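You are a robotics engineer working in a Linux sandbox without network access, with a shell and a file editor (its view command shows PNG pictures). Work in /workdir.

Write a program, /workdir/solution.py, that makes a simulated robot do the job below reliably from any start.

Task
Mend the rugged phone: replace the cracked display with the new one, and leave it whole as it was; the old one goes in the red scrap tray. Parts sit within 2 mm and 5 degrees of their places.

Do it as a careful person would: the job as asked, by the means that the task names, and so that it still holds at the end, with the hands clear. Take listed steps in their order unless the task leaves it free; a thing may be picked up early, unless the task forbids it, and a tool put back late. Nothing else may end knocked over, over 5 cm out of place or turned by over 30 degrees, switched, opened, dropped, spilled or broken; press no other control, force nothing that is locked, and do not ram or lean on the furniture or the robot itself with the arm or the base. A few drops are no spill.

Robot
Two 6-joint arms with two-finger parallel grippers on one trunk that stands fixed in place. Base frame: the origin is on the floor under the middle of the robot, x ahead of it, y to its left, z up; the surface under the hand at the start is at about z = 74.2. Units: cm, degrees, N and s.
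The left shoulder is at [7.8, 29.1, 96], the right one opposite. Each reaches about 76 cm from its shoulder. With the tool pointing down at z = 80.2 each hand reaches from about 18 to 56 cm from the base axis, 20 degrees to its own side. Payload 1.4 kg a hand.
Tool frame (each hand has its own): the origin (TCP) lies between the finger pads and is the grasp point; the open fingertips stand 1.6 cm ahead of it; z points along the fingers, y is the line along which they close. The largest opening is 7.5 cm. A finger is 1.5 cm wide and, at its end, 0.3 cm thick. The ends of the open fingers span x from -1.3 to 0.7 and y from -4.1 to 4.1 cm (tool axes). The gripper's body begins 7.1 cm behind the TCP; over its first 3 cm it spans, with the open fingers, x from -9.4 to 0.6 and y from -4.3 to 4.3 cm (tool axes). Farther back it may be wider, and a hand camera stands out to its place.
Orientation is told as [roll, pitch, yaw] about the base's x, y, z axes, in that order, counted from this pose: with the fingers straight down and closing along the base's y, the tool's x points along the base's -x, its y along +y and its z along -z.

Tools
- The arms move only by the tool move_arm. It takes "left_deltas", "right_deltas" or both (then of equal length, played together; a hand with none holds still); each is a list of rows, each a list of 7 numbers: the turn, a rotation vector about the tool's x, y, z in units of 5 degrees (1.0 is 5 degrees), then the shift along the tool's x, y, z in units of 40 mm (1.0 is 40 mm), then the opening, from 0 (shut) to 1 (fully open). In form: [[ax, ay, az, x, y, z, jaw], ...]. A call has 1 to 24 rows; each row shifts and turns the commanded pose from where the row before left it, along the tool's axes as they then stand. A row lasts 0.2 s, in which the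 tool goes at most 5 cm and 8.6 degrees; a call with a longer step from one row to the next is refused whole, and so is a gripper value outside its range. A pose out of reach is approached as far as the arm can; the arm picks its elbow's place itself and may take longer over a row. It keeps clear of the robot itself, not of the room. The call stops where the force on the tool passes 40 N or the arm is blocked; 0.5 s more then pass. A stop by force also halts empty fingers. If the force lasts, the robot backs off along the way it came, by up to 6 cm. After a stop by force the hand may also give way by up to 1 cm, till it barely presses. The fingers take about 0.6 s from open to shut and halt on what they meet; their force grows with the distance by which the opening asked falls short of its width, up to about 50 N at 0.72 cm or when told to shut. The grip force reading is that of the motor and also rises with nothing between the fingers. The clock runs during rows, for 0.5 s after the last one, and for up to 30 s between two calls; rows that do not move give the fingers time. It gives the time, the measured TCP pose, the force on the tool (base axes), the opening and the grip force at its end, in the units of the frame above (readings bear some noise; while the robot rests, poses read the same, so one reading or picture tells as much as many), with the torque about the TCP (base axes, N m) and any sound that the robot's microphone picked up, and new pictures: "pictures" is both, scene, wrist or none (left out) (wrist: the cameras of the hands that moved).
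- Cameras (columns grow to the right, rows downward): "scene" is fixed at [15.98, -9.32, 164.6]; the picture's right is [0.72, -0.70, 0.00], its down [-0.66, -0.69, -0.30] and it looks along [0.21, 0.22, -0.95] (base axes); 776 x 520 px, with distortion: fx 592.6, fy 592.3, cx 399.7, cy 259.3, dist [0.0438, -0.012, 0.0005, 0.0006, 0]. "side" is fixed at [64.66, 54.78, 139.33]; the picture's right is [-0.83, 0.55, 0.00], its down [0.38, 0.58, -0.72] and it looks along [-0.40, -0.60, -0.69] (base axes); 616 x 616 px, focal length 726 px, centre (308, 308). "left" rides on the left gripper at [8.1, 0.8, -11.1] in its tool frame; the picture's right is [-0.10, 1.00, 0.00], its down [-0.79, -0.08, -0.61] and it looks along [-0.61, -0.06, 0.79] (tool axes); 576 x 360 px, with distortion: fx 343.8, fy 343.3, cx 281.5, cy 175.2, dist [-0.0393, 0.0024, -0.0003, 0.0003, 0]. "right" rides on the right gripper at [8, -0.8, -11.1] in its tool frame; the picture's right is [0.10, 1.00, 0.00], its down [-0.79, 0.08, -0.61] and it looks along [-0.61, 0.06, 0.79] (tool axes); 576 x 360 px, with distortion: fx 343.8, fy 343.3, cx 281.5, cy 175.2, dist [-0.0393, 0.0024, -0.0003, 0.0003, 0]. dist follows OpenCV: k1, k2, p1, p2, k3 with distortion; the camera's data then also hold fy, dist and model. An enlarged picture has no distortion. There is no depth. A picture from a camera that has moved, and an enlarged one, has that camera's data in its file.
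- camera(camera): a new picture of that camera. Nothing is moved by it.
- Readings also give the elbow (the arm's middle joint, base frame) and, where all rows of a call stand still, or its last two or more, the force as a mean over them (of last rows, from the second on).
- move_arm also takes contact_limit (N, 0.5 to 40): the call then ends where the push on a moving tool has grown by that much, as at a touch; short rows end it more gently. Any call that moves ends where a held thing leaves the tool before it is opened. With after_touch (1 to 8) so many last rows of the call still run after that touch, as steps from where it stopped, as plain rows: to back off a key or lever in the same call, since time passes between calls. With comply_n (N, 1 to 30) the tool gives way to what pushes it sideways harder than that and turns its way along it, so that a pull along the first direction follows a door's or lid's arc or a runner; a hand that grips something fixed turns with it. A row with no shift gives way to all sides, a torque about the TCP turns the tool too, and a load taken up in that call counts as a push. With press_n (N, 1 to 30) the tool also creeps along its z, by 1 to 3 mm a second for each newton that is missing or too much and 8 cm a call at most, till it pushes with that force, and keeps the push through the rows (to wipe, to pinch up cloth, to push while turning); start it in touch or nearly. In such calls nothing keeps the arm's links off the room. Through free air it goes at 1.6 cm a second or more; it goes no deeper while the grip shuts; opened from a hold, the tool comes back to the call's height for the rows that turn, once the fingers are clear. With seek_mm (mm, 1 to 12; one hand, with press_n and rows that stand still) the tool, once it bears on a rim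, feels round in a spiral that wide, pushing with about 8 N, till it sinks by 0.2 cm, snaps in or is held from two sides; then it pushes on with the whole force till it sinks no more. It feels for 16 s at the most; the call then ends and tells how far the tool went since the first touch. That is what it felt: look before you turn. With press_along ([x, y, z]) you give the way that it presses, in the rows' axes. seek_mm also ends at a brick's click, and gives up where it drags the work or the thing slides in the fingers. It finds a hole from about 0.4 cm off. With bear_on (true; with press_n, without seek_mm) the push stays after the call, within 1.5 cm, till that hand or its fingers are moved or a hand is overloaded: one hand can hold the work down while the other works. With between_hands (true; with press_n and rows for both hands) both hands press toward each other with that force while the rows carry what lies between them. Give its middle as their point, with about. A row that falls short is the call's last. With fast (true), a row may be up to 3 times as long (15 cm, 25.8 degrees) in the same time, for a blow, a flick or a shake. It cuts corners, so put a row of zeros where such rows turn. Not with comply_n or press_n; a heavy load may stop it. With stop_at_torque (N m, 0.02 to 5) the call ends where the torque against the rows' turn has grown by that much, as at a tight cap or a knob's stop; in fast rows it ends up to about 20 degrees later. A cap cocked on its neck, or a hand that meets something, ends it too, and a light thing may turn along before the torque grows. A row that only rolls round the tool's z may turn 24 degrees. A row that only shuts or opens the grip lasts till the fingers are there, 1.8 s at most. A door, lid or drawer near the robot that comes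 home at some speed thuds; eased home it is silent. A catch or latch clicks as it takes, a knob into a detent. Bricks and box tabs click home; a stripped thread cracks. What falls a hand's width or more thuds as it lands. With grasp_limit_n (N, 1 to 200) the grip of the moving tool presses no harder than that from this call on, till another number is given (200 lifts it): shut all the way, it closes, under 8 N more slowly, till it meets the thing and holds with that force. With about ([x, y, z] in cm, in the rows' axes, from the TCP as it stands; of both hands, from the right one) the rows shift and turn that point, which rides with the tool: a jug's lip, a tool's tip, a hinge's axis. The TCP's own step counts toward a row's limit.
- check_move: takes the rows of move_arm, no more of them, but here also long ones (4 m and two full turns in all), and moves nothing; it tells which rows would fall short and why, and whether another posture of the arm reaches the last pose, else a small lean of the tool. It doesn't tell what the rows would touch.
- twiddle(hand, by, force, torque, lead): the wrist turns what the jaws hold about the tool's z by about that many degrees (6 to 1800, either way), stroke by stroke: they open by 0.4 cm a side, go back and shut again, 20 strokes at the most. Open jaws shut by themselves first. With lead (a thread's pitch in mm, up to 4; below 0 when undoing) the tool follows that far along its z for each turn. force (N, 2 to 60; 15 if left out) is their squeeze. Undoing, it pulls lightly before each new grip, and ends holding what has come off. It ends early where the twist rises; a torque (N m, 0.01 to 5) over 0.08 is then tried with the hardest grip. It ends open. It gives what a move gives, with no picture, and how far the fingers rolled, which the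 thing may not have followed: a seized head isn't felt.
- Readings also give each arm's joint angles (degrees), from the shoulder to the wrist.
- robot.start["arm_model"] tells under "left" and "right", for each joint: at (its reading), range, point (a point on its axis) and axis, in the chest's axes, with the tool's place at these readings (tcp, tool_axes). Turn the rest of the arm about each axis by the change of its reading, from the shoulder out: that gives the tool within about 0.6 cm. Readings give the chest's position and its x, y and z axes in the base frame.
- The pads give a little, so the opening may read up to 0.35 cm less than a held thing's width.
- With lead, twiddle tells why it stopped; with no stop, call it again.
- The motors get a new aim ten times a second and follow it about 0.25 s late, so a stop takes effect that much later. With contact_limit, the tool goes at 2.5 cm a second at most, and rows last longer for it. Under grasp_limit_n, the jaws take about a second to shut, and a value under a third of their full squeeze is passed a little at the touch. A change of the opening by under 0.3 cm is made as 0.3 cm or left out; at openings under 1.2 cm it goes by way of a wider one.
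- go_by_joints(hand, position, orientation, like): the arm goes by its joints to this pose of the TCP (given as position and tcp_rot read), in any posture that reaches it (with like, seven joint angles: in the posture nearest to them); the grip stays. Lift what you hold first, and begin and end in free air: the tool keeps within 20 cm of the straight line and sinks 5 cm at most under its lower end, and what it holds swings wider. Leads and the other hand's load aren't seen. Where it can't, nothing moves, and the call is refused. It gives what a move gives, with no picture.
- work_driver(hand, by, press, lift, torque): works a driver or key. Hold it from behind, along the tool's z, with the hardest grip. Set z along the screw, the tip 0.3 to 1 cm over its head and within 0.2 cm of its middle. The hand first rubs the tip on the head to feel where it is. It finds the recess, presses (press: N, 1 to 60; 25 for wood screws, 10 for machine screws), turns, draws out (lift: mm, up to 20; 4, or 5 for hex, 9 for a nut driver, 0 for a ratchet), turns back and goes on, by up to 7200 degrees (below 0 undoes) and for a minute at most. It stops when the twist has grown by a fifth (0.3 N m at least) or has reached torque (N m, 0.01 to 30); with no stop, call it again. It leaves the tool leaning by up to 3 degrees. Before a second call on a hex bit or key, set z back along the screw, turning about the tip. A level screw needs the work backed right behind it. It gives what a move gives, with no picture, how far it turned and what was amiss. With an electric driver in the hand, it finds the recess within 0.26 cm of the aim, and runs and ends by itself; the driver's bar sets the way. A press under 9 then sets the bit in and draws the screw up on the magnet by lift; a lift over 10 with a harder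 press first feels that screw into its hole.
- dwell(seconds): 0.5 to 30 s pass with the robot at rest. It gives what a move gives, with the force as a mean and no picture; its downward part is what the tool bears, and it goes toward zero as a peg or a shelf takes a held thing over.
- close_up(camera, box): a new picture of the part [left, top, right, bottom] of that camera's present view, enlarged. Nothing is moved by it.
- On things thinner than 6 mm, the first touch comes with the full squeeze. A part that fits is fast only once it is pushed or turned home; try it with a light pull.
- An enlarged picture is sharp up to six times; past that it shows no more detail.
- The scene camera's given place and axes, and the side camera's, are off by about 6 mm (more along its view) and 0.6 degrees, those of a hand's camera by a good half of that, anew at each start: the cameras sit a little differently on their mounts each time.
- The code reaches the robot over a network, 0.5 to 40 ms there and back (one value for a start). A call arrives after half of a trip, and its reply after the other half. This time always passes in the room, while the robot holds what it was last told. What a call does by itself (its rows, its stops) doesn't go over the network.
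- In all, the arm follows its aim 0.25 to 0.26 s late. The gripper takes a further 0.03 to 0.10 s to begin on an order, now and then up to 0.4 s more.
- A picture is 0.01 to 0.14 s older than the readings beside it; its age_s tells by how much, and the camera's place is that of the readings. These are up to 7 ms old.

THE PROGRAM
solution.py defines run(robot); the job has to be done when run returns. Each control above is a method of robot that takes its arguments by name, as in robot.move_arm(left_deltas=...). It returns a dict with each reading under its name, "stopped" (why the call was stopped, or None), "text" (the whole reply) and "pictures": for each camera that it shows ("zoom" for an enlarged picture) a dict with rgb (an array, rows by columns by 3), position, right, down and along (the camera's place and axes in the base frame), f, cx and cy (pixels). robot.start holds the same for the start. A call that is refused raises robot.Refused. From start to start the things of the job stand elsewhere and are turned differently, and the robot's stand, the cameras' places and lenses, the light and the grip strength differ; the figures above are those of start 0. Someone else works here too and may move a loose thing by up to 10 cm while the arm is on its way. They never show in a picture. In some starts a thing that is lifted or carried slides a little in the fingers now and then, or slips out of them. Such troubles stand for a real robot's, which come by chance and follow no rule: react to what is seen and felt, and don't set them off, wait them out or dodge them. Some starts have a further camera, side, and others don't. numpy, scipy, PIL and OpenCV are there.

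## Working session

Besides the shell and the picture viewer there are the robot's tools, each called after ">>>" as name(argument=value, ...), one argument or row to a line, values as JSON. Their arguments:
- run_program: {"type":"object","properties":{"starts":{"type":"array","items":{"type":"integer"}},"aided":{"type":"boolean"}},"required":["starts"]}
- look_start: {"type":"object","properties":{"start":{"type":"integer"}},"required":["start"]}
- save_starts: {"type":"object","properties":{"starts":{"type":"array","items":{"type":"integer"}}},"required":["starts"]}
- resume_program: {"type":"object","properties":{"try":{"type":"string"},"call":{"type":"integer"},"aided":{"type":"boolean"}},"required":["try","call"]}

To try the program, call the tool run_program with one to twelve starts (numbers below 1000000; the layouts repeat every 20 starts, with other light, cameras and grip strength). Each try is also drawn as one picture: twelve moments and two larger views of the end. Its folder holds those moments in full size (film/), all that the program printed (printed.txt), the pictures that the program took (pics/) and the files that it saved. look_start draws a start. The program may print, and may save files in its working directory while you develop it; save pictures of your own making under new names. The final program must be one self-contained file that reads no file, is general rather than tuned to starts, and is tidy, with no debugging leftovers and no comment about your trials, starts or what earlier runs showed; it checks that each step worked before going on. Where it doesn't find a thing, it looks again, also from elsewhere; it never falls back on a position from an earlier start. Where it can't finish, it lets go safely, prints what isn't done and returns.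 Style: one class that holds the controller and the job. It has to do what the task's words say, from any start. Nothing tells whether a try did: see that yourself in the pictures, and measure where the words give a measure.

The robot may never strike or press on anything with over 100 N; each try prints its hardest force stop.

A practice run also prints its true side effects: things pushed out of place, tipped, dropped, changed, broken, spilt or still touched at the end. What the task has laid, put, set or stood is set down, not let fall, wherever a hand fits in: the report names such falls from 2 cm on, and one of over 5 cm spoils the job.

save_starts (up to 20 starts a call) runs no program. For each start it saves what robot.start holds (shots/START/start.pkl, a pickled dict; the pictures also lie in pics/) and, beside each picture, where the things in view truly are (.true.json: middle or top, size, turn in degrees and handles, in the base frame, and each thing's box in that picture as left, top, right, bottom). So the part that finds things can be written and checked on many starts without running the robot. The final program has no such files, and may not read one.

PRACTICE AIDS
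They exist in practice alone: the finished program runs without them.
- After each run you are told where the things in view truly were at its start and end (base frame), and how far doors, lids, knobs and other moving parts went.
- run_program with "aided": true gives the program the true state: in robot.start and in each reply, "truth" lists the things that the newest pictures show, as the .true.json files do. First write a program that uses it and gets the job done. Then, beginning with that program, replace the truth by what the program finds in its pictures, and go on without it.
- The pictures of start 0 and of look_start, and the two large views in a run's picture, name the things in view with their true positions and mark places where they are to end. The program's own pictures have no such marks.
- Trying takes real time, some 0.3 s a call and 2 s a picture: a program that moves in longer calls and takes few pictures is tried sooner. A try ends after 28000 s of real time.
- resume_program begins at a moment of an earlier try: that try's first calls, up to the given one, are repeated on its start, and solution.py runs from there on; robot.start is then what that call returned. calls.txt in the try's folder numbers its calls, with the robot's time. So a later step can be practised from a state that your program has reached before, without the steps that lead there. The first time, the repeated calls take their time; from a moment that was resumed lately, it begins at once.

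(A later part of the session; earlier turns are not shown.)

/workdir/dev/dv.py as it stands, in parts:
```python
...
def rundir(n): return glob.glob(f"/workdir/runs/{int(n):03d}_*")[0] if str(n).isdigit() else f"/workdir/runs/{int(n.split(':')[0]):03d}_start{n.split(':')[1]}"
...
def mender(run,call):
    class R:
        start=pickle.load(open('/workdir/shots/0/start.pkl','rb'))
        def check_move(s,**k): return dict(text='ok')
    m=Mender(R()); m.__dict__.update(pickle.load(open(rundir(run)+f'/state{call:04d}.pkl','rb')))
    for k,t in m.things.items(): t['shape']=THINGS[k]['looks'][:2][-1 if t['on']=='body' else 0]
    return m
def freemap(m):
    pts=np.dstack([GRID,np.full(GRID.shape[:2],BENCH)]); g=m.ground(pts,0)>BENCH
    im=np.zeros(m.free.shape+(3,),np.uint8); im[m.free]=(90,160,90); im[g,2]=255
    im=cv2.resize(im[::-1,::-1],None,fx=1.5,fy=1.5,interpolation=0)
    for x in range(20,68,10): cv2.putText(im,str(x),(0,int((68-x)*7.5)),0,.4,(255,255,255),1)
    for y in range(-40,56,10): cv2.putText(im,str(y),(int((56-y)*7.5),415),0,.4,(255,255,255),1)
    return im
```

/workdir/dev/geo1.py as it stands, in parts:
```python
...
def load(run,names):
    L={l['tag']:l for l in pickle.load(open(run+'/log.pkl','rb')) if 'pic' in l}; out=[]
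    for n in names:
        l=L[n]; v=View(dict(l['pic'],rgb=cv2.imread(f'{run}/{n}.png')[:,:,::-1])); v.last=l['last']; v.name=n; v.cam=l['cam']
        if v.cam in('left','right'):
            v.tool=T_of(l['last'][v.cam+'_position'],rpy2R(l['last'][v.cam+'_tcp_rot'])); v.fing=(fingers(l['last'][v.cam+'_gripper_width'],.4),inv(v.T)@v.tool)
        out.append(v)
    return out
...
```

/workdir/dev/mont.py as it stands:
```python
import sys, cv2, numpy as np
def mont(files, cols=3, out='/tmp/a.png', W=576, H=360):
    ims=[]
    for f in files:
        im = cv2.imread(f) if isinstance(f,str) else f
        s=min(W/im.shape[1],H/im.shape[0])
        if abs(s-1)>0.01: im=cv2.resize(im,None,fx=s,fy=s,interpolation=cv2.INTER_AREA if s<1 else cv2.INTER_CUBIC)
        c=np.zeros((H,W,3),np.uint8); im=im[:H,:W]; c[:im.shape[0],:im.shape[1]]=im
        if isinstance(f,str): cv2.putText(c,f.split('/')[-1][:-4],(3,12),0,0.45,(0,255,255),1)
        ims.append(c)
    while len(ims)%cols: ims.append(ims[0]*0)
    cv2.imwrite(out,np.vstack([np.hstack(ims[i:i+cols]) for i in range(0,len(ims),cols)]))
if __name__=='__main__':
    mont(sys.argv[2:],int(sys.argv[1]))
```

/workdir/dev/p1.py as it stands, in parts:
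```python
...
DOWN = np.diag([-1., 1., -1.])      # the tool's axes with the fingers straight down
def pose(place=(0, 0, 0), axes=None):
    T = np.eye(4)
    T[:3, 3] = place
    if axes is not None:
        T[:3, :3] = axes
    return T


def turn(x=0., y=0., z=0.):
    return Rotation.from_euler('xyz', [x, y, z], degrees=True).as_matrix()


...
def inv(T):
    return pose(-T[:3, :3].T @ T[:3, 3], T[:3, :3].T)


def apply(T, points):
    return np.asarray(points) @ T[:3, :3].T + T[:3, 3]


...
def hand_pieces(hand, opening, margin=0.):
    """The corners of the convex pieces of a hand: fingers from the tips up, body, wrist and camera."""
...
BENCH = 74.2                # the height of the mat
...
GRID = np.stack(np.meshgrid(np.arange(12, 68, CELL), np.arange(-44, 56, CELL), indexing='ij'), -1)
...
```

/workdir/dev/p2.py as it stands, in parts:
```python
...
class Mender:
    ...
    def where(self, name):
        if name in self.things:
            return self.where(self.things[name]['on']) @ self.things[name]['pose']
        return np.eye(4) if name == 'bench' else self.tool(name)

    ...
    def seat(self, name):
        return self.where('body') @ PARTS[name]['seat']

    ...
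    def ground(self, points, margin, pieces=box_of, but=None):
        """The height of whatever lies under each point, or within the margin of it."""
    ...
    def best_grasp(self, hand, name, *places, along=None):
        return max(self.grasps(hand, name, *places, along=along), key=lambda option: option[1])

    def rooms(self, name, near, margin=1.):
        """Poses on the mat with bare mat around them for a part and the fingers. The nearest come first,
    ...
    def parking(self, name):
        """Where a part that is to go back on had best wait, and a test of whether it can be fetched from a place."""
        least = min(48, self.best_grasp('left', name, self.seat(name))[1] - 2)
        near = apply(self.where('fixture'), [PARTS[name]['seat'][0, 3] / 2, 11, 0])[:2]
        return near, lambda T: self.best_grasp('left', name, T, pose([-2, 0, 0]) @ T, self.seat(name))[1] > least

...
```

```bash
cd /workdir; cat dev/harness.py; cat dev/mk.sh; cat dev/dv.py; cat dev/ed.py; sed -n 318,335p dev/p1.py
```

```text
# ---- development harness
import pickle, os, time as _time, traceback
np.set_printoptions(precision=2,suppress=True,linewidth=170)
class Proxy:
    def __init__(s,robot,n0=0): s._r=robot; s.n=n0; s.start=robot.start; s.Refused=robot.Refused; s.log=[]; s.pic=None; s.truth=[]
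    def __getattr__(s,k):
        f=getattr(s._r,k)
        def g(**kw):
            s.n+=1; cut=k=='move_arm' and inject(kw); r=f(**kw)
            if cut: r=dict(r,stopped='INJECTED DROP')
            if 'truth' in r: s.truth=r['truth']
            if k=='close_up' and 'truth' in r and PROXY[1].astray: tell_truth(r['truth'])
            if k in('camera','close_up'):
                p=r['pictures']['zoom' if k=='close_up' else kw['camera']]; cv2.imwrite(f'v{s.n:04d}.png',p['rgb'][:,:,::-1]); s.pic=(s.n,kw['camera'],{a:b for a,b in p.items() if a!='rgb'})
            elif k!='check_move':
                s.log.append(dict(n=s.n,kw=kw,rep={a:b for a,b in r.items() if a not in('pictures','truth','text')}))
                if 'heard' in r['text']: note('HEARD',r['text'].split('heard:')[1].strip()[:60])
                if r['stopped']: note('STOPPED',r['stopped'])
                if 'out of reach' in r['text']: note('REACH',r['text'].split('out of reach')[1][20:170])
            elif 'would fall short' in r['text']: note('CHECK',r['text'][:200].replace('\n',' '))
            return r
        return g
DROP=dict(on=False,seed=0,at=None,only=None)
def inject(kw):
    m=PROXY[1]
    for h in HOME:
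        if h+'_deltas' in kw and DROP['at'] is not None and m.on(h) and m.on(h)[0] not in m.snapped and len(kw[h+'_deltas'])>3:
            n=m.on(h)[0]; rows=kw[h+'_deltas']; T=m.aim[h]; off=inv(m.reading(h))@m.where(n); d=lambda T:np.linalg.norm((T@off)[:2,3]-m.seat(n)[:2,3])
            d0=d(m.reading(h)); ds=[]
            for row in rows: T=T@twist(np.r_[np.array(row[3:6])*4,np.array(row[:3])*5]); ds.append(d(T))
            hit=[i for i,x in enumerate(ds) if (x-DROP['at'])*(d0-DROP['at'])<0 and abs(ds[-1]-d0)>3 or DROP['at']<0 and d0<1 and i==2 and m.where(n)[2,3]>m.seat(n)[2,3]+(.9 if n in SNAP_FITS else -1)]
            if hit:
                i=max(hit[0]-1,0); del rows[i+3:]
                for row in rows[i:]: row[6]=min(1,(width_of(n)+.6)/7.5)
                note('DROP',n,f"at {DROP['at']:.1f}"); DROP['at']=None; return True
def truth_of(m,n):
    ts=[t for t in m.robot.truth if ('bracket' if 'bracket' in n else n) in t['name']]
    if not ts: return ''
    t=min(ts,key=lambda t:np.linalg.norm(np.array(t['centre'][:2])-m.where(n)[:2,3])); return f"TRUE {t['centre']} {t['foot_top_z']} t{t['tilt']}"
def tell_truth(truth):
    m=PROXY[1]; key={'cracked display':'cracked','new display':'new display','bezel':'bezel'}
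    things=truth if isinstance(truth,list) else truth.get('things',[])
    for n in m.astray:
        for t in things:
            if key.get(n,n.split()[1] if 'bracket' in n else n) in t.get('name',''):
                s=f"{t.get('centre')} yaw {t.get('yaw')} tilt {t.get('tilt')}"
                if DROP.get(n)!=s: DROP[n]=s; note('   TRUTH',n,s)
_track=track; TRACKS=[]; PROXY=[]; LOG=open('dev.txt','w')
def note(*a): print(f'[{PROXY[0].n}]',*a,file=LOG,flush=True)
def strip(scene): return {k:dict(on=v['on'],pose=v['pose'],w=None) for k,v in scene.items()}
def track(view,scene,names,spreads,search=0):
    before=strip(scene); r=_track(view,scene,names,spreads,search); m=PROXY[1]
    TRACKS.append(dict(looks={k:[i for i,l in enumerate(THINGS[k]['looks']) if l is t['shape']] for k,t in m.things.items()},astray=set(m.astray),pic=PROXY[0].pic,before=before,after=strip(scene),names=names,spreads=spreads,search=search,r=r,w={h:m.opening(h) for h in m.arm}))
    note('   see',view['camera'][0],names[0][:7],f's{search:g}',f'{r:.2f}',*[f"{k[:5]}{gap(inv(before[k]['pose'])@scene[k]['pose'],np.eye(4))}" for k in spreads if k!='body' and spreads[k][0]>.01]); return r
def snapshot(m):
    pickle.dump({k:v for k,v in m.__dict__.items() if k not in('robot','reply','arm','steps')},open(f'state{m.robot.n:04d}.pkl','wb'))
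def wrap(name,after=None):
    f=getattr(Mender,name)
    def g(m,*a,**k):
        n=m.robot.n
        try: r=f(m,*a,**k)
        except RuntimeError as e:
            if not hasattr(e,'told'): note('TROUBLE in',name,e); e.told=1
            raise
        if after:
            s=after(m,r,*a)
            if s: note(' ',name,s)
        return r
    setattr(Mender,name,g)
def xyh(T): return np.array([*T[:3,3],heading(T)])
wrap('grasp',lambda m,r,h,n,G:f"{n} w={m.opening(h)} lean {np.degrees(np.arcsin(G[0,2])):.0f} held {gap(G@m.things[n]['pose'],np.eye(4))}")
wrap('grip',lambda m,r,h,o,*a:f'w={m.opening(h)}' if m.part and 0<o<width_of(m.part)-.9 and not m.holds(h,m.part) else '')
wrap('lay',lambda m,r,h,n,T:f'{n} {xyh(T)} -> {xyh(m.where(n))}')
wrap('seek',lambda m,r,h,n,*a:f'{n} {xyh(m.where(n))} tilt {Rotation.from_matrix(m.where(n)[:3,:3]).as_euler("xyz",degrees=True)[:2]}')
wrap('drag',lambda m,r,h,n:n)
wrap('lose',lambda m,r,n:f'{n} {xyh(m.where(n))}')
wrap('calibrate',lambda m,r,h:f'{h} {m.in_camera[h][:3,3]}')
wrap('hold_down',lambda m,r,w:f"tip {apply(inv(m.where('body'))@m.tool('right'),[0,0,1.6])} want {apply(inv(m.where('body'))@w[2],[0,0,1.6])} F {m.reply['right_ft_force']}")
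wrap('lower',lambda m,r,h,z:' '.join(f'{n} {m.off_seat(n)}' for n in m.on(h)))
wrap('sits',lambda m,r,n,*a:f'{n} {r} {m.off_seat(n)} {np.array(a)} {truth_of(m,n)}')
wrap('feel',lambda m,r,n:f'{n} {m.off_seat(n)} hold {m.things[n]["pose"][:3,3]} {truth_of(m,n)}')
wrap('align',lambda m,r,n,s,*a:f"{n} {s} -> {m.off_seat(n)[:2]-m.slant('left')[:2]*(m.off_seat(n)[2]-PARTS[n]['entry'])}")
wrap('press',lambda m,r,n,f:f"{n} {n in m.snapped} {m.off_seat(n)}")
wrap('measure_hold',lambda m,r,n:f"{n} {gap(m.things[n]['pose'],np.eye(4))[:3]}")
wrap('plan_pull',lambda m,r,n:f"{n} at {r[0][0,3]:.1f} lean {np.degrees(np.arcsin(r[0][0,2])):.0f} hold {apply(inv(m.where('body'))@r[1][2],[0,0,1.6])[0]:.1f} strength {m.strength(m.posture('right',r[1][2])):.1f} q {m.posture('right',r[1][2]).round()} apart {clearance(extents(r[1][2],hand_pieces('right',0)),extents(m.where(n)@r[0],hand_pieces('left',6.5))):.1f}")
for _n in('command','glide','see_phone','expect','find_room','pull_off','check_seat','fit','park','take','mount','remove'): wrap(_n)
_persist=Mender.persist
def persist(m,step,*a):
    snapshot(m); note('=====',step.__name__ if step.__name__!='g' else '',*a,f't={m.reply["time_s"]:.0f}'); n=m.robot.n
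    if STOP and STOP(step,a,m): raise SystemExit
    if DROP['on'] and a and a[0] in PARTS and (not DROP['only'] or any(k in a[0] for k in DROP['only'])):
        rng=np.random.default_rng([DROP['seed'],int(abs(m.where('tray')[0,3])*1000),list(PARTS).index(a[0]),len(m.on('body')),a[0] in m.on('body')]); DROP['at']=rng.uniform(-1,21 if 'crack' in a[0] else 10)
    else: DROP['at']=None
    r=_persist(m,step,*a); print(n,*a,'ok' if r else 'FAILED',m.attempt or '',end='; '); return r
Mender.persist=persist; STOP=None
def begin(robot,state=None,n0=0):
    if state: n0=int(state[-8:-4])
    p=Proxy(robot,n0); m=Mender(p); PROXY[:]=[p,m]
    if state:
        m.__dict__.update(pickle.load(open('/workdir/runs/'+state,'rb')))
        for k,t in m.things.items(): t['shape']=THINGS[k]['looks'][THINGS[k].get('seated',0) if t['on']=='body' else 0]
    return m
def finish(m): pickle.dump(dict(calls=m.robot.log,tracks=TRACKS),open('log.pkl','wb'))
def run(robot,state=None,first=None):
    m=begin(robot,state)
    if first:
        steps=m.steps(); i=[k for k,s in enumerate(steps) if first in s[0]][0]; m.steps=lambda:steps[i:]
    try: m.mend()
    except SystemExit: pass
    finally: finish(m); print('calls',m.robot.n,'t',m.reply['time_s'])
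#!/bin/bash
# mk.sh [RUN:START CALL first-step-text]
cd /workdir; cat dev/p1.py dev/p2.py dev/harness.py > solution.py
if [ -n "$1" ]; then d=$(printf %03d ${1%:*})_start${1#*:}; ls runs/$d/state$(printf %04d $2).pkl; printf "_run=run\ndef run(robot): _run(robot,'$d/state%04d.pkl','$3')\n" $2 >> solution.py; fi
python3 -m py_compile solution.py; date
import sys,glob; sys.path.insert(0,'/workdir/dev')
exec(open('/workdir/dev/p1.py').read()); exec(open('/workdir/dev/p2.py').read())
import pickle
from mont import mont
np.set_printoptions(precision=2,suppress=True,linewidth=170)
def drawfit(view,scene,names,z=1):
    S=visible_edges(view,scene,names); M,q=find_edges(view,S,3)
    im=cv2.resize((255*(view['rgb'][:,:,::-1]/255)**.7).astype(np.uint8),None,fx=z,fy=z,interpolation=cv2.INTER_CUBIC)
    for i,u in enumerate(S['uv']):
        good=q[i]>.4 and abs((M[i]-u)@S['normal'][i])<1.3
        cv2.circle(im,tuple(np.round(((u+.5)*z-.5)*16).astype(int)),16,(0,255,0) if good else (255,0,255) if q[i]>.4 else (0,0,255),-1,cv2.LINE_AA,4)
    return im
def rundir(n): return glob.glob(f"/workdir/runs/{int(n):03d}_*")[0] if str(n).isdigit() else f"/workdir/runs/{int(n.split(':')[0]):03d}_start{n.split(':')[1]}"
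def tracks(n): return pickle.load(open(rundir(n)+'/log.pkl','rb'))['tracks']
def loadview(n,t):
    k,cam,p=t['pic']; return make_view(dict(p,rgb=cv2.imread(f'{rundir(n)}/v{k:04d}.png')[:,:,::-1].copy()))
def dress(t,key='after'):
    sc={k:dict(on=v['on'],pose=v['pose'].copy()) for k,v in t[key].items()}
    for k,v in sc.items():
        if k in THINGS: v['shape']=THINGS[k]['looks'][t['looks'][k][0]] if t.get('looks',{}).get(k) else THINGS[k]['looks'][:2][-1 if v['on']=='body' else 0]
        elif k in('left','right'): v['shape']=hand_shape(k,t['w'][k],.15 if v['on']=='camera' else .6)
    for k,v in sc.items():
        if k in PARTS and (v['on']==t['pic'][1] or k in t.get('astray',())) and k not in t['names']: v['shape']=[dict(s,material=FINGER) for s in v['shape']]
    return sc
def show(n,calls,z=1,cols=3):
    T=tracks(n); ims=[]
    for c in calls:
        ts=[t for t in T if t['pic'][0]==c]
        if not ts: ims.append(f'{rundir(n)}/v{c:04d}.png'); continue
        names=list(dict.fromkeys(sum([list(t['names']) for t in ts],[])))
        last=ts[-1] if not ts[-1].get('astray') else max([t for t in ts if t['names']==ts[-1]['names']],key=lambda t:t['r'])
        im=drawfit(loadview(n,last),dress(last),names,z); cv2.putText(im,str(c),(3,12),0,.45,(0,255,255),1); ims.append(im)
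    mont(ims,cols,W=576*z,H=360*z)
if __name__=='__main__':
    show(sys.argv[1],[int(c) for c in sys.argv[4:]],int(sys.argv[2]),int(sys.argv[3]))
def oldview(run,name):
    l=[l for l in pickle.load(open(run+'/log.pkl','rb')) if l['tag']==name][0]
    v=make_view(dict(l['pic'],rgb=cv2.imread(f'{run}/{name}.png')[:,:,::-1].copy())); h=l['cam']
    P=pose(l['last'][h+'_position'],turn(*l['last'][h+'_tcp_rot'])@DOWN)
    return v,P,l['cal'],l['last'][h+'_gripper_width']

def redo(n,calls,z=2,cols=2,k=0):
    T=tracks(n); ims=[]
    for c in calls:
        t=[t for t in T if t['pic'][0]==c][k]; v=loadview(n,t); sc=dress(t,'before'); r=track(v,sc,t['names'],t['spreads'],t['search'])
        print(c,round(r,2),*[(a,gap(inv(PARTS[a]['seat'])@sc[a]['pose'],np.eye(4))) for a in t['spreads'] if a in PARTS and sc[a]['on']=='body'])
        im=drawfit(v,sc,t['names'],z); cv2.putText(im,str(c),(3,12),0,.45,(0,255,255),1); ims.append(im)
    mont(ims,cols,W=576*z,H=360*z)
def mender(run,call):
    class R:
        start=pickle.load(open('/workdir/shots/0/start.pkl','rb'))
        def check_move(s,**k): return dict(text='ok')
    m=Mender(R()); m.__dict__.update(pickle.load(open(rundir(run)+f'/state{call:04d}.pkl','rb')))
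    for k,t in m.things.items(): t['shape']=THINGS[k]['looks'][:2][-1 if t['on']=='body' else 0]
    return m
def freemap(m):
    pts=np.dstack([GRID,np.full(GRID.shape[:2],BENCH)]); g=m.ground(pts,0)>BENCH
    im=np.zeros(m.free.shape+(3,),np.uint8); im[m.free]=(90,160,90); im[g,2]=255
    im=cv2.resize(im[::-1,::-1],None,fx=1.5,fy=1.5,interpolation=0)
    for x in range(20,68,10): cv2.putText(im,str(x),(0,int((68-x)*7.5)),0,.4,(255,255,255),1)
    for y in range(-40,56,10): cv2.putText(im,str(y),(int((56-y)*7.5),415),0,.4,(255,255,255),1)
    return im
class Ed:
    def __init__(s,p): s.p='/workdir/dev/'+p; s.s=open(s.p).read()
    def __call__(s,a,b):
        assert s.s.count(a)==1,(a,s.s.count(a)); s.s=s.s.replace(a,b); open(s.p,'w').write(s.s)
    def fn(s,name,new,indent='    '):
        import re
        m=re.search(rf'^{indent}def {name}\(.*?(?=^{indent}def |^{indent}# ---|^def |^# ---|^class |^[A-Z]|\Z)',s.s,re.S|re.M); assert m,name
        tail=m.group(0)[len(m.group(0).rstrip('\n')):]
        s.s=s.s[:m.start()]+(indent+new.strip()+tail if new else '')+s.s[m.end():]; open(s.p,'w').write(s.s)

def finger_outline(opening):
    """Points along the fingers' outline as the hand camera sees it, and their tangents."""
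    lines = [((-1.711, .006, .2), (-.504, .016, 1.618), 8), ((-.504, .016, 1.618), (.6, .016, 1.608), 8),
             ((.62, .14, 1.6), (.62, .22, 1.6), 4), ((.65, .271, 1.55), (.65, .55, 0), 12)]
    points, tangents = [], []
    for side, (a, b, count) in itertools.product((1, -1), lines):
        a, b = (np.add(end, [0, opening / 2, 0]) * [1, side, 1] for end in (a, b))
        points += list(np.linspace(a + .12 * (b - a), b - .12 * (b - a), count))
        tangents += [(a - b) * side] * count
    return np.array(points), np.array(tangents)


# ---------------------------------------------------------------- matching edges in a picture

def make_view(picture):
    """A picture without distortion, with its camera's data."""
    rgb, f = picture['rgb'], picture['f']
```

```bash
cd /workdir; grep -v " see " runs/059_start96/dev.txt | grep -v "CHECK\|TRUTH" | head -60; cat runs/059_start96/printed.txt | head -30; ls runs/059_start96 | head -40; ls /tmp/*.py
```

```text
[0] ===== find_phone t=0
[6]   seek fixture [37.48  9.02 74.2  -0.52] tilt [0. 0.]
[6] ===== find_others t=7
[8]   seek tray [ 37.23 -13.28  74.2   -0.47] tilt [0. 0.]
[10]   seek new display [38.39 28.62 75.3  40.2 ] tilt [0. 0.]
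[10] ===== get_ready right t=7
[14]   calibrate right [-0.23 -0.34 13.89]
[16] ===== get_ready left t=22
[21]   calibrate left [ 0.25 -0.16 12.92]
[25] ===== keep_room t=33
[29]   plan_pull bezel at 6.0 lean 0 hold -0.8 strength 13.0 q [ 68.  48. 109. -19. 128. -47.] apart 3.6
[29] =====  grey bumper t=33
[33]   plan_pull grey bumper at -0.3 lean 18 hold 0.1 strength 13.0 q [ 32.  57.  97. -10.  38.  61.] apart 2.0
[55]   grasp grey bumper w=6.55 lean 18 held [-0.09  0.   -0.11 -0.2  -0.29  0.  ]
[61]   hold_down tip [0.   0.41 2.95] want [0.12 0.36 2.95] F [-0.7, -1.5, 11.9]
[63] HEARD pop
[80]   lay grey bumper [44.4  22.   74.2  -0.52] -> [44.21 22.2  74.26 -0.89]
[80] =====  orange bumper t=124
[84]   plan_pull orange bumper at 0.0 lean 0 hold 2.8 strength 9.1 q [ 49.  45. 126. -52. 101.  58.] apart 2.3
[85] STOPPED stopped in row 15 (right hand): the force on the tool passed its limit at 40 N (the readings are from after the stop) (hand on the robot's body); the commanded pose is now the measured one
[87] TROUBLE in command stopped in row 15 (right hand): the force on the tool passed its limit at 40 N (the readings are from after the stop) (hand on the robot's body); the commanded pose is now the measured one
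[89] REACH as the arm can: row 1 (row 1: the arm would meet the robot's body; short by 1.6 cm and 3.0 degrees)
right joints allow a turn about the tool's z of: [
[92] TROUBLE in command a pose was out of reach of the right arm
[98]   plan_pull orange bumper at 0.0 lean 0 hold 2.8 strength 9.4 q [ 46.  43. 124. -37.  96. 100.] apart 2.4
[120]   grasp orange bumper w=6.55 lean 0 held [ 0.06  0.   -0.01 -0.21  0.04 -0.  ]
[125] HEARD pop
stops so far: 1, the hardest at 40 N
[126]   hold_down tip [3.35 0.99 3.06] want [2.81 0.3  2.95] F [-3.2, -2.7, 4.8]
[143]   lay orange bumper [30.   34.6  74.2  -0.52] -> [29.72 34.64 73.88 -1.47]
[143] =====  bezel t=223
[149]   plan_pull bezel at 6.0 lean 0 hold -0.3 strength 13.0 q [ 67.  48. 115. -33. 125. -58.] apart 3.9
[171]   grasp bezel w=5.95 lean 0 held [-0.15 -0.   -0.06  0.09 -0.1  -0.  ]
[177]   hold_down tip [-0.01  0.73  2.8 ] want [-0.36  0.4   2.95] F [-0.5, -0.4, 10.4]
[178] HEARD pop
stops so far: 1, the hardest at 40 N
[196]   lay bezel [31.2  -1.4  74.2  -0.52] -> [31.16 -1.41 74.42 -0.56]
[196] =====  near bracket t=309
[213]   grasp near bracket w=4.3 lean 0 held [-0.04 -0.   -0.01 -0.09  0.41 -0.  ]
[225]   lay near bracket [30.   19.6  74.2  -0.52] -> [29.8  19.75 74.15 -0.84]
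[225] =====  far bracket t=337
[240]   grasp far bracket w=4.3 lean 0 held [ 0.08  0.    0.01  0.79 -0.56  0.  ]
[252]   lay far bracket [44.4  -0.8  74.2  -0.52] -> [44.38 -0.78 74.56 -0.55]
[252] ===== scrap cracked display t=365
[273]   grasp cracked display w=4.9 lean 5 held [ 0.08  0.    0.11 -1.12 -1.75  0.  ]
[286]   lay cracked display [ 37.9  -13.26  74.17  -0.34] -> [ 37.49 -13.31  74.36   0.07]
[289] =====  new display t=410
[302]   grasp new display w=4.9 lean 0 held [ 0.04  0.    0.01  0.25 -0.17  0.  ]
[304]   measure_hold new display [-2.99  0.01  1.85]
[310]   align new display (0, 0.4) -> [-0.04  0.4 ]
[311]   lower new display [-0.11  0.41  0.06  0.    0.1   0.11]
[312]   feel new display [-0.05  0.36  0.13  0.01 -0.03  0.18] hold [-3.    0.01  1.89] TRUE [37.9, 9.9, 77.0] [76.8, 77.2] t0
[321]   align new display [0. 0.] -> [0.01 0.01]
[322]   lower new display [-0.12  0.08 -0.06 -0.4   0.74  0.07]
[323]   sits new display False [-0.05  0.01  0.11 -0.63  0.61 -0.13] [0.] TRUE [37.9, 9.5, 76.9] [76.6, 77.2] t1
[327]   align new display [0. 0.] -> [0.01 0.01]
[328]   lower new display [-0.09  0.07 -0.09 -0.13  0.02  0.27]
[329]   sits new display True [-0.    0.03  0.02 -0.12  0.06  0.18] [0.] TRUE [38.0, 9.6, 76.9] [76.6, 77.1] t1
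[333]   sits new display True [-0.    0.02 -0.    0.   -0.   -0.  ] [] TRUE [38.0, 9.5, 76.8] [76.6, 77.1] t0
[336]   sits new display True [-0.03  0.03 -0.    0.   -0.   -0.07] [] TRUE [38.0, 9.5, 76.8] [76.6, 77.1] t0
0 ok ; 6 ok ; 10 right ok ; 16 left ok ; 25 ok ; 29 grey bumper ok ; Trouble: stopped in row 15 (right hand): the force on the tool passed its limit at 40 N (the readings are from after the stop) (hand on the robot's body); the commanded pose is now the measured one.
Trouble: a pose was out of reach of the right arm.
80 orange bumper ok 2; 143 bezel ok ; 196 near bracket ok ; 225 far bracket ok ; 252 cracked display ok ; 289 new display ok ; 336 far bracket ok ; 379 near bracket ok ; Trouble: the bezel did not snap in.
Trouble: the far bracket is askew in the fingers.
Trouble: the far bracket does not sit in its seat.
415 bezel ok 3; 680 orange bumper ok ; 721 grey bumper ok ; 762 ok ; The phone is mended.
calls 767 t 862.0
calls.txt
dev.txt
film
film.png
log.pkl
pics
printed.txt
solution.py
state0000.pkl
state0006.pkl
state0010.pkl
state0016.pkl
state0025.pkl
state0029.pkl
state0080.pkl
state0143.pkl
state0196.pkl
state0225.pkl
state0252.pkl
state0289.pkl
state0336.pkl
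state0379.pkl
state0415.pkl
state0680.pkl
state0721.pkl
state0762.pkl
v0005.png
v0006.png
v0007.png
v0008.png
v0009.png
v0010.png
v0014.png
v0021.png
v0025.png
v0036.png
v0038.png
v0046.png
v0048.png
v0053.png
/tmp/b1.py
/tmp/c.py
/tmp/c2.py
/tmp/e1.py
/tmp/e2.py
/tmp/e3.py
/tmp/e4.py
/tmp/e5.py
/tmp/e6.py
/tmp/ed.py
/tmp/f.py
/tmp/fb.py
/tmp/h.py
/tmp/j.py
/tmp/k.py
/tmp/lag.py
/tmp/r.py
/tmp/s.py
/tmp/sol42.py
/tmp/t.py
/tmp/t10.py
/tmp/t11.py
/tmp/t12.py
/tmp/t13.py
/tmp/t14.py
/tmp/t15.py
/tmp/t16.py
/tmp/t17.py
/tmp/t18.py
/tmp/t19.py
/tmp/t2.py
/tmp/t20.py
/tmp/t21.py
/tmp/t22.py
/tmp/t3.py
/tmp/t4.py
/tmp/t5.py
/tmp/t6.py
/tmp/t7.py
/tmp/t8.py
/tmp/t9.py
/tmp/x1.py
```

```bash
cd /workdir; grep -v " see " runs/059_start97/dev.txt | grep -v "TRUTH" | tail -32; echo; grep -v " see " runs/059_start99/dev.txt | grep -v "TRUTH" | cut -c1-200 | tail -60
```

```text
[110]   hold_down tip [3.61 1.01 3.  ] want [3.36 0.45 2.95] F [0.2, 0.2, 5.6]
[111] HEARD pop
[128]   lay orange bumper [33.   23.2  74.2   0.08] -> [32.74 23.23 74.   -0.46]
[128] =====  bezel t=210
[134] CHECK right hand would fall short: row 2, 3, 4 (row 2: joint 6 at its end (1 is at the shoulder); short by 7.0 cm and 21.0 degrees; no clear posture reaches the last pose from here)
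[134]   plan_pull bezel at -6.5 lean 31 hold 0.3 strength 13.0 q [33. 67. 56. 42. 55. 41.] apart 1.2
[156]   grasp bezel w=5.92 lean 31 held [-0.04  0.   -0.04 -0.52  0.56 -0.  ]
[162]   hold_down tip [-0.08  0.81  2.93] want [0.31 0.84 2.95] F [3.4, -0.2, 13.7]
[163] HEARD pop
[181]   lay bezel [40.8  -2.   74.2   0.08] -> [40.54 -1.85 74.25  0.05]
[181] =====  near bracket t=295
[193]   grasp near bracket w=4.3 lean 0 held [ 0.05  0.   -0.1  -0.18 -0.08 -0.  ]
[196] STOPPED stopped in row 17 (left hand): the held thing left the tool; the commanded pose is now the measured one
[198] TROUBLE in command stopped in row 17 (left hand): the held thing left the tool; the commanded pose is now the measured one
[198]   lose near bracket [32.94 31.48 74.2   0.01]
[205]   seek near bracket [32.64 30.4  74.22  4.29] tilt [0.02 1.84]
[219]   grasp near bracket w=4.3 lean 2 held [-0.    0.   -0.05 -0.28  0.12 -0.  ]
[231]   lay near bracket [33.   31.6  74.2   0.08] -> [32.82 31.66 74.13 -1.05]
[231] =====  far bracket t=346
[250]   grasp far bracket w=4.3 lean 5 held [ 0.12  0.   -0.01 -0.05 -0.49 -0.  ]
[262]   lay far bracket [36.6  35.2  74.2   0.08] -> [36.58 35.43 74.22 -1.18]
[262] ===== scrap cracked display t=378
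[264] TROUBLE in glide the right arm cannot reach that far
[266] TROUBLE in glide the right arm cannot reach that far
[268] TROUBLE in glide the right arm cannot reach that far
[270] TROUBLE in glide the right arm cannot reach that far
[272] TROUBLE in glide the right arm cannot reach that far
[274] TROUBLE in glide the right arm cannot reach that far
[276] TROUBLE in glide the right arm cannot reach that far
[278] TROUBLE in glide the right arm cannot reach that far
[280] TROUBLE in glide the right arm cannot reach that far
[280] ===== withdraw t=394

[0] ===== find_phone t=0
[6]   seek fixture [43.7  -0.62 74.2  -0.08] tilt [0. 0.]
[6] ===== find_others t=7
[8]   seek tray [ 43.65 -23.16  74.2   -0.22] tilt [0. 0.]
[10]   seek new display [ 45.21  12.14  75.3  -10.89] tilt [0. 0.]
[10] ===== get_ready right t=7
[14]   calibrate right [ 0.17 -0.48 13.69]
[16] ===== get_ready left t=19
[20]   calibrate left [ 0.19 -0.13 13.88]
[23] ===== keep_room t=28
[27] CHECK right hand would fall short: row 2, 3, 4 (row 2: joint 4 at its end (1 is at the shoulder); short by 13.5 cm and 46.0 degrees; no clear posture reaches the last pose from here)
[27]   plan_pull bezel at -6.5 lean 31 hold -0.3 strength 13.0 q [24. 64. 60. 53. 55. 26.] apart 1.6
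[27] =====  grey bumper t=28
[31] CHECK right hand would fall short: row 2, 3, 4 (row 2: joint 4 at its end (1 is at the shoulder); short by 19.2 cm and 72.0 degrees; no clear posture reaches the last pose from here; it does with
[31]   plan_pull grey bumper at -0.5 lean 31 hold -0.6 strength 13.0 q [18. 58. 89. 12. 33. 38.] apart 2.6
[55]   grasp grey bumper w=6.53 lean 31 held [-0.04  0.    0.01 -0.08  0.06 -0.  ]
[61] HEARD pop
[61]   hold_down tip [-0.69  1.02  2.79] want [-0.51  0.67  2.95] F [2.4, -0.1, 9.5]
[78]   lay grey bumper [ 34.8  -11.6   74.2   -0.08] -> [ 34.91 -11.39  74.59  -0.56]
[78] =====  orange bumper t=120
[83]   plan_pull orange bumper at -0.3 lean 21 hold 1.0 strength 10.3 q [ 29.  44. 133. -51.  81. 100.] apart 2.7
[111]   grasp orange bumper w=6.55 lean 21 held [-0.01 -0.   -0.03 -0.31  0.37 -0.  ]
[117] HEARD pop
[117]   hold_down tip [1.33 0.8  2.87] want [0.98 0.31 2.95] F [-0.3, 0.6, 6.0]
[134]   lay orange bumper [ 42.6  -11.    74.2   -0.08] -> [ 42.57 -11.04  74.4   -0.71]
[134] =====  bezel t=207
[141] CHECK right hand would fall short: row 4 (row 4: the arm would meet the robot's body; short by 1.4 cm and 0.0 degrees; no clear posture reaches the last pose from here; it does with the tool tur
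[141]   plan_pull bezel at -6.5 lean 31 hold -0.2 strength 13.0 q [25. 64. 60. 53. 57. 25.] apart 1.5
[161]   grasp bezel w=5.93 lean 31 held [ 0.04 -0.    0.05  0.15 -0.07  0.  ]
[167] HEARD pop
[167]   hold_down tip [-0.35  0.64  2.78] want [-0.22  0.6   2.95] F [2.3, -1.8, 10.9]
[185]   lay bezel [43.8  23.2  74.2  -0.08] -> [43.93 22.92 73.96 -0.54]
[185] =====  near bracket t=291
[199]   grasp near bracket w=4.3 lean 0 held [-0.14  0.   -0.02 -0.58  0.77 -0.  ]
[211]   lay near bracket [34.2  13.6  74.2  -0.08] -> [34.3  13.49 74.03  0.21]
[211] =====  far bracket t=317
[224]   grasp far bracket w=4.3 lean 25 held [-0.29  0.   -0.   -0.82  0.97 -0.  ]
[254] TROUBLE in find_room there is no room on the mat
[284] TROUBLE in find_room there is no room on the mat
[314] TROUBLE in find_room there is no room on the mat
[344] TROUBLE in find_room there is no room on the mat
[374] TROUBLE in find_room there is no room on the mat
[404] TROUBLE in find_room there is no room on the mat
[434] TROUBLE in find_room there is no room on the mat
[464] TROUBLE in find_room there is no room on the mat
[494] TROUBLE in find_room there is no room on the mat
[494] ===== withdraw t=968
[523] TROUBLE in find_room there is no room on the mat
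[556] TROUBLE in find_room there is no room on the mat
[568]   lay far bracket [49.68 -0.65 76.73 -0.38] -> [49.72 -0.82 76.78 -0.87]
```

```bash
cd /workdir; cat > /tmp/t.py <<'E'
exec(open('/workdir/dev/dv.py').read())
L=pickle.load(open(rundir('59:96')+'/log.pkl','rb'))['calls']
for c in L:
    if 83<=c['n']<=100:
        r=c['rep']; print(c['n'],list(c['kw']),len(c['kw'].get('right_deltas',[])),r['right_position'],r['right_tcp_rot'],r['right_joint angles'],r['right_elbow'],r['right_ft_force'],r['stopped'] and r['stopped'][:30])
m=mender('59:96',80); print(m.arm['right'])
E
python3 /tmp/t.py; sed -n 84,100p runs/059_start96/calls.txt | cut -c1-250; ls runs/059_start96/film
```

```text
84 135.4 s check_move
85 138.8 s move_arm
86 139.5 s go_by_joints
87 140.3 s go_by_joints
88 141.0 s move_arm
89 141.8 s move_arm
90 142.5 s go_by_joints
91 143.5 s move_arm
92 144.2 s move_arm
93 145.0 s move_arm
94 148.3 s move_arm
95 149.1 s go_by_joints
96 153.8 s check_move
97 159.3 s check_move
98 162.9 s move_arm
99 162.9 s close_up
100 165.5 s move_arm
00_0s.png
01_21s.png
02_56s.png
03_103s.png
04_148s.png
05_216s.png
06_309s.png
07_427s.png
08_557s.png
09_651s.png
10_761s.png
11_862s.pngTraceback (most recent call last):
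  File "/tmp/t.py", line 1, in <module>
    exec(open('/workdir/dev/dv.py').read())
    ~~~~^^^^^^^^^^^^^^^^^^^^^^^^^^^^^^^^^^^
  File "<string>", line 35, in <module>
IndexError: list index out of range
```

View /workdir/start0/pics/000_side.png

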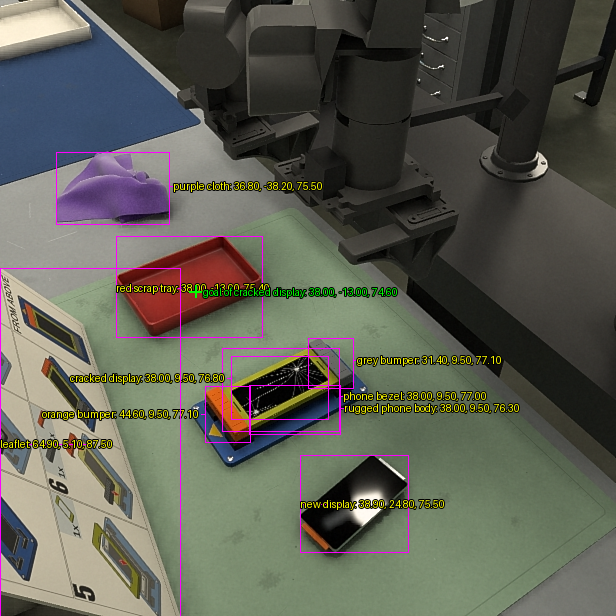

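```bash
cd /workdir; cat > /tmp/t.py <<'E'
import sys; sys.path.insert(0,'/workdir/dev')
from dv import *
L=pickle.load(open(rundir('59:96')+'/log.pkl','rb'))['calls']
m=mender('59:96',80)
for c in L:
    if 76<=c['n']<=104:
        r=c['rep']; T=pose(r['right_position'],turn(*r['right_tcp_rot'])@DOWN)
        P=apply(T,np.concatenate(hand_pieces('right',0)))
        low=P[P[:,2]<87.5]
        print(c['n'],list(c['kw']),len(c['kw'].get('right_deltas',[])),r['right_position'],r['right_tcp_rot'],r['right_joint angles'],r['right_ft_force'],r['stopped'] and r['stopped'][:30],'minx',P[P[:,0].argmin()],low[low[:,0].argmin()] if len(low) else '')
print(m.arm['right'])
E
python3 /tmp/t.py
```

```text
76 ['left_deltas'] 0 [27.5, -35.88, 94.36] [0.0, 2.8, -3.0] [-13.0, 1.9, 0.0, 111.5, 69.3, 90.5, -10.0] [2.7, -0.1, 0.8] None minx [ 17.3  -37.45 107.24] 
77 ['left_deltas'] 0 [27.5, -35.88, 94.36] [0.0, 2.8, -3.0] [-13.0, 1.9, 0.0, 111.5, 69.3, 90.5, -10.0] [2.8, -0.8, 0.3] None minx [ 17.3  -37.45 107.24] 
78 ['left_deltas', 'grasp_limit_n'] 0 [27.49, -35.88, 94.36] [0.0, 2.8, -3.0] [-13.0, 1.9, 0.0, 111.6, 69.3, 90.5, -10.0] [2.6, -0.3, 0.1] None minx [ 17.29 -37.45 107.24] 
79 ['left_deltas'] 0 [27.48, -35.88, 94.36] [0.0, 2.8, -3.0] [-13.0, 1.8, 0.0, 111.6, 69.3, 90.5, -10.0] [2.3, 0.0, 1.1] None minx [ 17.28 -37.45 107.24] 
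81 ['left_deltas'] 0 [27.45, -35.89, 94.36] [0.0, 2.8, -3.0] [-13.0, 1.8, 0.0, 111.6, 69.3, 90.5, -10.0] [2.1, -0.4, 0.1] None minx [ 17.25 -37.46 107.24] 
82 ['hand', 'position', 'orientation', 'like'] 0 [27.45, -35.89, 94.36] [0.0, 2.8, -3.0] [-13.0, 1.8, 0.0, 111.6, 69.3, 90.5, -10.0] [1.9, -1.1, 1.2] None minx [ 17.25 -37.46 107.24] 
85 ['right_deltas'] 15 [31.28, -1.0, 84.09] [44.1, -28.9, -23.9] [45.5, 10.2, 0.0, 148.5, -29.6, 94.6, 55.3] [1.9, 2.3, -1.2] stopped in row 15 (right hand) minx [15.28 -2.93 86.99] [15.28 -2.93 86.99]
86 ['hand', 'position', 'orientation', 'like'] 0 [31.23, -1.07, 84.03] [43.8, -28.7, -23.7] [45.5, 10.1, 0.0, 148.5, -29.1, 94.5, 55.3] [1.2, 1.4, -0.9] None minx [15.25 -3.01 87.02] [15.25 -3.01 87.02]
87 ['hand', 'position', 'orientation', 'like'] 0 [31.22, -1.04, 84.04] [43.8, -28.7, -23.8] [45.6, 10.1, 0.0, 148.5, -29.2, 94.6, 55.5] [0.1, 0.4, 0.3] None minx [15.24 -2.95 87.03] [15.24 -2.95 87.03]
88 ['right_deltas'] 1 [31.14, -0.99, 84.07] [43.9, -28.7, -23.7] [45.7, 10.1, 0.0, 148.5, -29.2, 94.6, 55.5] [-1.3, 0.8, -0.7] None minx [15.16 -2.95 87.04] [15.16 -2.95 87.04]
89 ['right_deltas'] 6 [31.14, -0.99, 84.07] [43.9, -28.7, -23.7] [45.7, 10.1, 0.0, 148.5, -29.2, 94.6, 55.5] [0.3, 0.6, -0.7] None minx [15.16 -2.95 87.04] [15.16 -2.95 87.04]
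90 ['hand', 'position', 'orientation', 'like'] 0 [31.14, -0.99, 84.08] [43.9, -28.7, -23.7] [45.7, 10.1, 0.0, 148.5, -29.2, 94.6, 55.5] [0.4, -0.6, 0.4] None minx [15.16 -2.95 87.05] [15.16 -2.95 87.05]
92 ['right_deltas'] 2 [31.14, -0.99, 84.08] [43.9, -28.7, -23.7] [45.7, 10.1, 0.0, 148.5, -29.2, 94.6, 55.5] [0.7, -0.1, -1.1] None minx [15.16 -2.95 87.05] [15.16 -2.95 87.05]
93 ['left_deltas'] 0 [31.14, -0.99, 84.08] [43.9, -28.7, -23.7] [45.7, 10.1, 0.0, 148.5, -29.2, 94.6, 55.5] [1.5, 0.1, -1.2] None minx [15.16 -2.95 87.05] [15.16 -2.95 87.05]
94 ['right_deltas'] 1 [31.22, -0.99, 84.06] [43.9, -28.7, -23.9] [45.6, 10.1, 0.0, 148.5, -29.2, 94.6, 55.5] [0.6, 0.1, -0.7] None minx [15.23 -2.89 87.03] [15.23 -2.89 87.03]
95 ['right_deltas'] 14 [26.92, -35.86, 93.93] [0.5, -0.3, -0.7] [-13.5, -2.0, 0.0, 115.8, 66.0, 89.5, -12.8] [-1.9, 1.0, -0.8] None minx [ 16.11 -37.94 106.22] 
96 ['hand', 'position', 'orientation', 'like'] 0 [26.94, -36.03, 93.93] [0.1, 0.2, -0.4] [-13.5, -1.5, 0.0, 115.4, 66.3, 90.0, -13.1] [-2.6, 0.7, -1.0] None minx [ 16.25 -38.08 106.33] 
99 ['right_deltas'] 15 [33.56, 4.16, 85.47] [49.8, 3.7, -54.4] [48.3, 17.6, 0.0, 140.4, -27.5, 97.3, 101.0] [-0.6, -3.3, 1.3] None minx [18.79  6.23 92.53] [26.57 -0.15 86.81]
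101 ['right_deltas'] 8 [40.05, 8.72, 79.62] [48.3, 6.3, -54.9] [44.9, 40.1, 0.0, 120.8, -29.4, 93.2, 101.2] [-3.0, -1.8, 2.5] None minx [25.65 10.72 87.41] [25.65 10.72 87.41]
103 ['right_deltas'] 1 [40.03, 8.76, 79.68] [48.4, 6.3, -54.9] [45.0, 40.0, 0.0, 120.8, -29.4, 93.2, 101.2] [-0.2, 0.0, -0.1] None minx [25.62 10.76 87.46] [25.62 10.76 87.46]
104 ['right_deltas'] 9 [34.87, 4.56, 86.26] [50.0, 6.3, -54.6] [46.2, 18.2, 0.0, 137.7, -26.0, 94.3, 101.7] [3.0, 2.2, -1.9] None minx [20.28  6.41 93.74] [32.41  3.6  86.39]
{'at': array([44.5 , 16.94, 89.9 , 72.98, 90.05, 43.52]), 'range': array([[-148.,  173.],
       [ -88.,  118.],
       [   2.,  175.],
       [ -88.,   88.],
       [   2.,  178.],
       [-118.,  118.]]), 'point': array([[  5.99, -30.  ,  91.93],
       [  7.41, -28.6 ,  96.02],
       [ 12.9 , -23.21, 121.27],
       [ 30.87,  -5.55, 119.92],
       [ 33.7 ,  -2.77, 112.53],
       [ 30.89,  -5.53, 108.99]]), 'axis': array([[ 0.  ,  0.  ,  1.  ],
       [-0.7 ,  0.71,  0.  ],
       [-0.7 ,  0.71,  0.  ],
       [-0.7 ,  0.71,  0.  ],
       [-0.71, -0.7 , -0.  ],
       [ 0.  ,  0.  , -1.  ]]), 'tool': array([[-1.  , -0.02,  0.  , 26.53],
       [-0.02,  1.  ,  0.  , -5.59],
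       [-0.  ,  0.  , -1.  , 95.88],
       [ 0.  ,  0.  ,  0.  ,  1.  ]])}
```

```bash
cd /workdir; cat > /tmp/t.py <<'E'
import sys; sys.path.insert(0,'/workdir/dev')
from dv import *
m=mender('59:99',494)
im=freemap(m)
name='far bracket'; near,suits=m.parking(name); held=inv(m.things[name]['pose'])
print('least',min(48, m.best_grasp('left', name, m.seat(name))[1] - 2))
for margin in (1,.3):
    R=m.rooms(name,near,margin); print(margin,len(R))
    for T in R[::1 if margin==1 else 2]:
        bend=min(m.bend('left', pose(shift) @ T @ held) for shift in ([0, 0, 0], [-1, 0, -1.5]))
        col=(0,255,0) if bend>42 and suits(T) else (255,255,0) if bend>42 else (0,0,255) if bend==0 else (255,0,255)
        cv2.circle(im,(int((56-T[1,3])*7.5),int((68-T[0,3])*7.5)),2 if margin==1 else 1,col,-1)
cv2.imwrite('/tmp/a.png',cv2.resize(im,None,fx=1.5,fy=1.5))
E
rm -f /tmp/a.png; python3 /tmp/t.py
```

```text
least 48
1 754
0.3 1164
```

View /tmp/a.png

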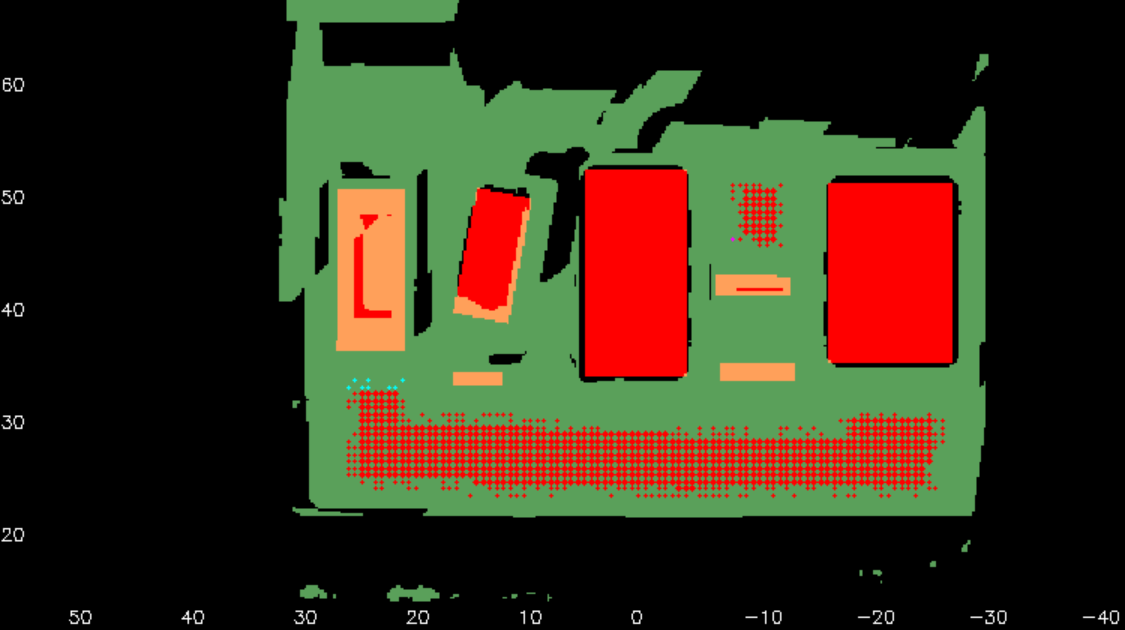

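```bash
cd /workdir; cat > /tmp/t.py <<'E'
import sys; sys.path.insert(0,'/workdir/dev')
from dv import *
m=mender('59:99',494)
for k,t in m.things.items(): print(k,t['on'],m.where(k)[:3,3])
points = np.dstack([GRID, np.full(GRID.shape[:2], BENCH)])
bare = m.free & (m.ground(points, .6) == BENCH) & (m.ground(points + [1.5, 0, 0], .6) < BENCH + 1.5)
im=freemap(m); b=cv2.resize(bare[::-1,::-1].astype(np.uint8),None,fx=1.5,fy=1.5,interpolation=0)>0; im[b]=(255,255,255)
cv2.imwrite('/tmp/a.png',cv2.resize(im,None,fx=1.5,fy=1.5))
E
rm -f /tmp/a.png; python3 /tmp/t.py; grep -l "shots/" /tmp/t*.py dev/*.py; cat shots/0/pics/*scene*.true.json | head -c 1500
```

```text
fixture bench [43.7  -0.62 74.2 ]
body fixture [43.71 -0.61 74.2 ]
grey bumper bench [ 34.91 -11.39  74.59]
orange bumper bench [ 42.57 -11.04  74.4 ]
bezel bench [43.93 22.92 73.96]
near bracket bench [34.3  13.49 74.03]
far bracket left [29.03 15.44 96.68]
cracked display body [43.69 -0.61 76.63]
tray bench [ 43.65 -23.16  74.2 ]
new display bench [45.21 12.14 75.3 ]
rest bench [45.21 12.14 74.2 ]
/tmp/t11.py
/tmp/t13.py
/tmp/t15.py
/tmp/t17.py
/tmp/t19.py
/tmp/t20.py
/tmp/t3.py
/tmp/t4.py
/tmp/t5.py
/tmp/t6.py
/tmp/t7.py
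/tmp/t9.py
dev/dv.py
dev/fr.py
dev/hand.py
dev/lag.py
dev/lag2.py
dev/mv.py
dev/res.py
dev/search.py
dev/tab.py
dev/top.py
{"time_s": 0.0, "things": [{"name": "rugged phone body", "centre": [38.0, 9.5, 76.3], "size": [5.7, 14.4, 1.5], "yaw": -90.0, "tilt": 0, "foot_top_z": [75.6, 77.1]}, {"name": "new display", "centre": [38.9, 24.8, 75.5], "size": [5.0, 11.3, 0.5], "yaw": -80.0, "tilt": 0, "foot_top_z": [75.3, 75.8], "box": [323, 177, 375, 213]}, {"name": "phone bezel", "centre": [38.0, 9.5, 77.0], "size": [6.0, 14.4, 0.7], "yaw": -90.0, "tilt": 0, "foot_top_z": [76.6, 77.3], "box": [376, 208, 455, 283]}, {"name": "orange bumper", "centre": [44.6, 9.5, 77.1], "size": [6.6, 1.7, 1.4], "yaw": -90.0, "tilt": 0, "foot_top_z": [76.4, 77.9], "box": [427, 199, 464, 236]}, {"name": "grey bumper", "centre": [31.4, 9.5, 77.1], "size": [6.6, 1.7, 1.4], "yaw": -90.0, "tilt": 0, "foot_top_z": [76.4, 77.9], "box": [366, 254, 404, 293]}, {"name": "cracked display", "centre": [38.0, 9.5, 76.8], "size": [5.0, 11.3, 0.5], "yaw": -90.0, "tilt": 0, "foot_top_z": [76.6, 77.1], "box": [383, 215, 447, 276]}, {"name": "scrap", "top": [38.0, -13.0, 74.6], "size": [10.4, 15.4], "yaw": -90.0}, {"name": "red scrap tray", "centre": [38.0, -13.0, 75.4], "size": [11.0, 16.0, 2.4], "yaw": -90.0, "tilt": 0, "foot_top_z": [74.2, 76.6], "box": [458, 314, 583, 387]}, {"name": "screen rest", "centre": [38.9, 24.8, 74.7], "size": [4.0, 6.8, 1.1], "yaw": -83.0, "tilt": 0, "foot_top_z": [74.2, 75.3]}, {"name": "purple cloth", "centre": [36.8, -38.2, 75.5], "corners": [[31.2, -48.6, 74.1], [36.8, -49.6, 74.1], [47.6, -37.1, 74.1], [33.
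```

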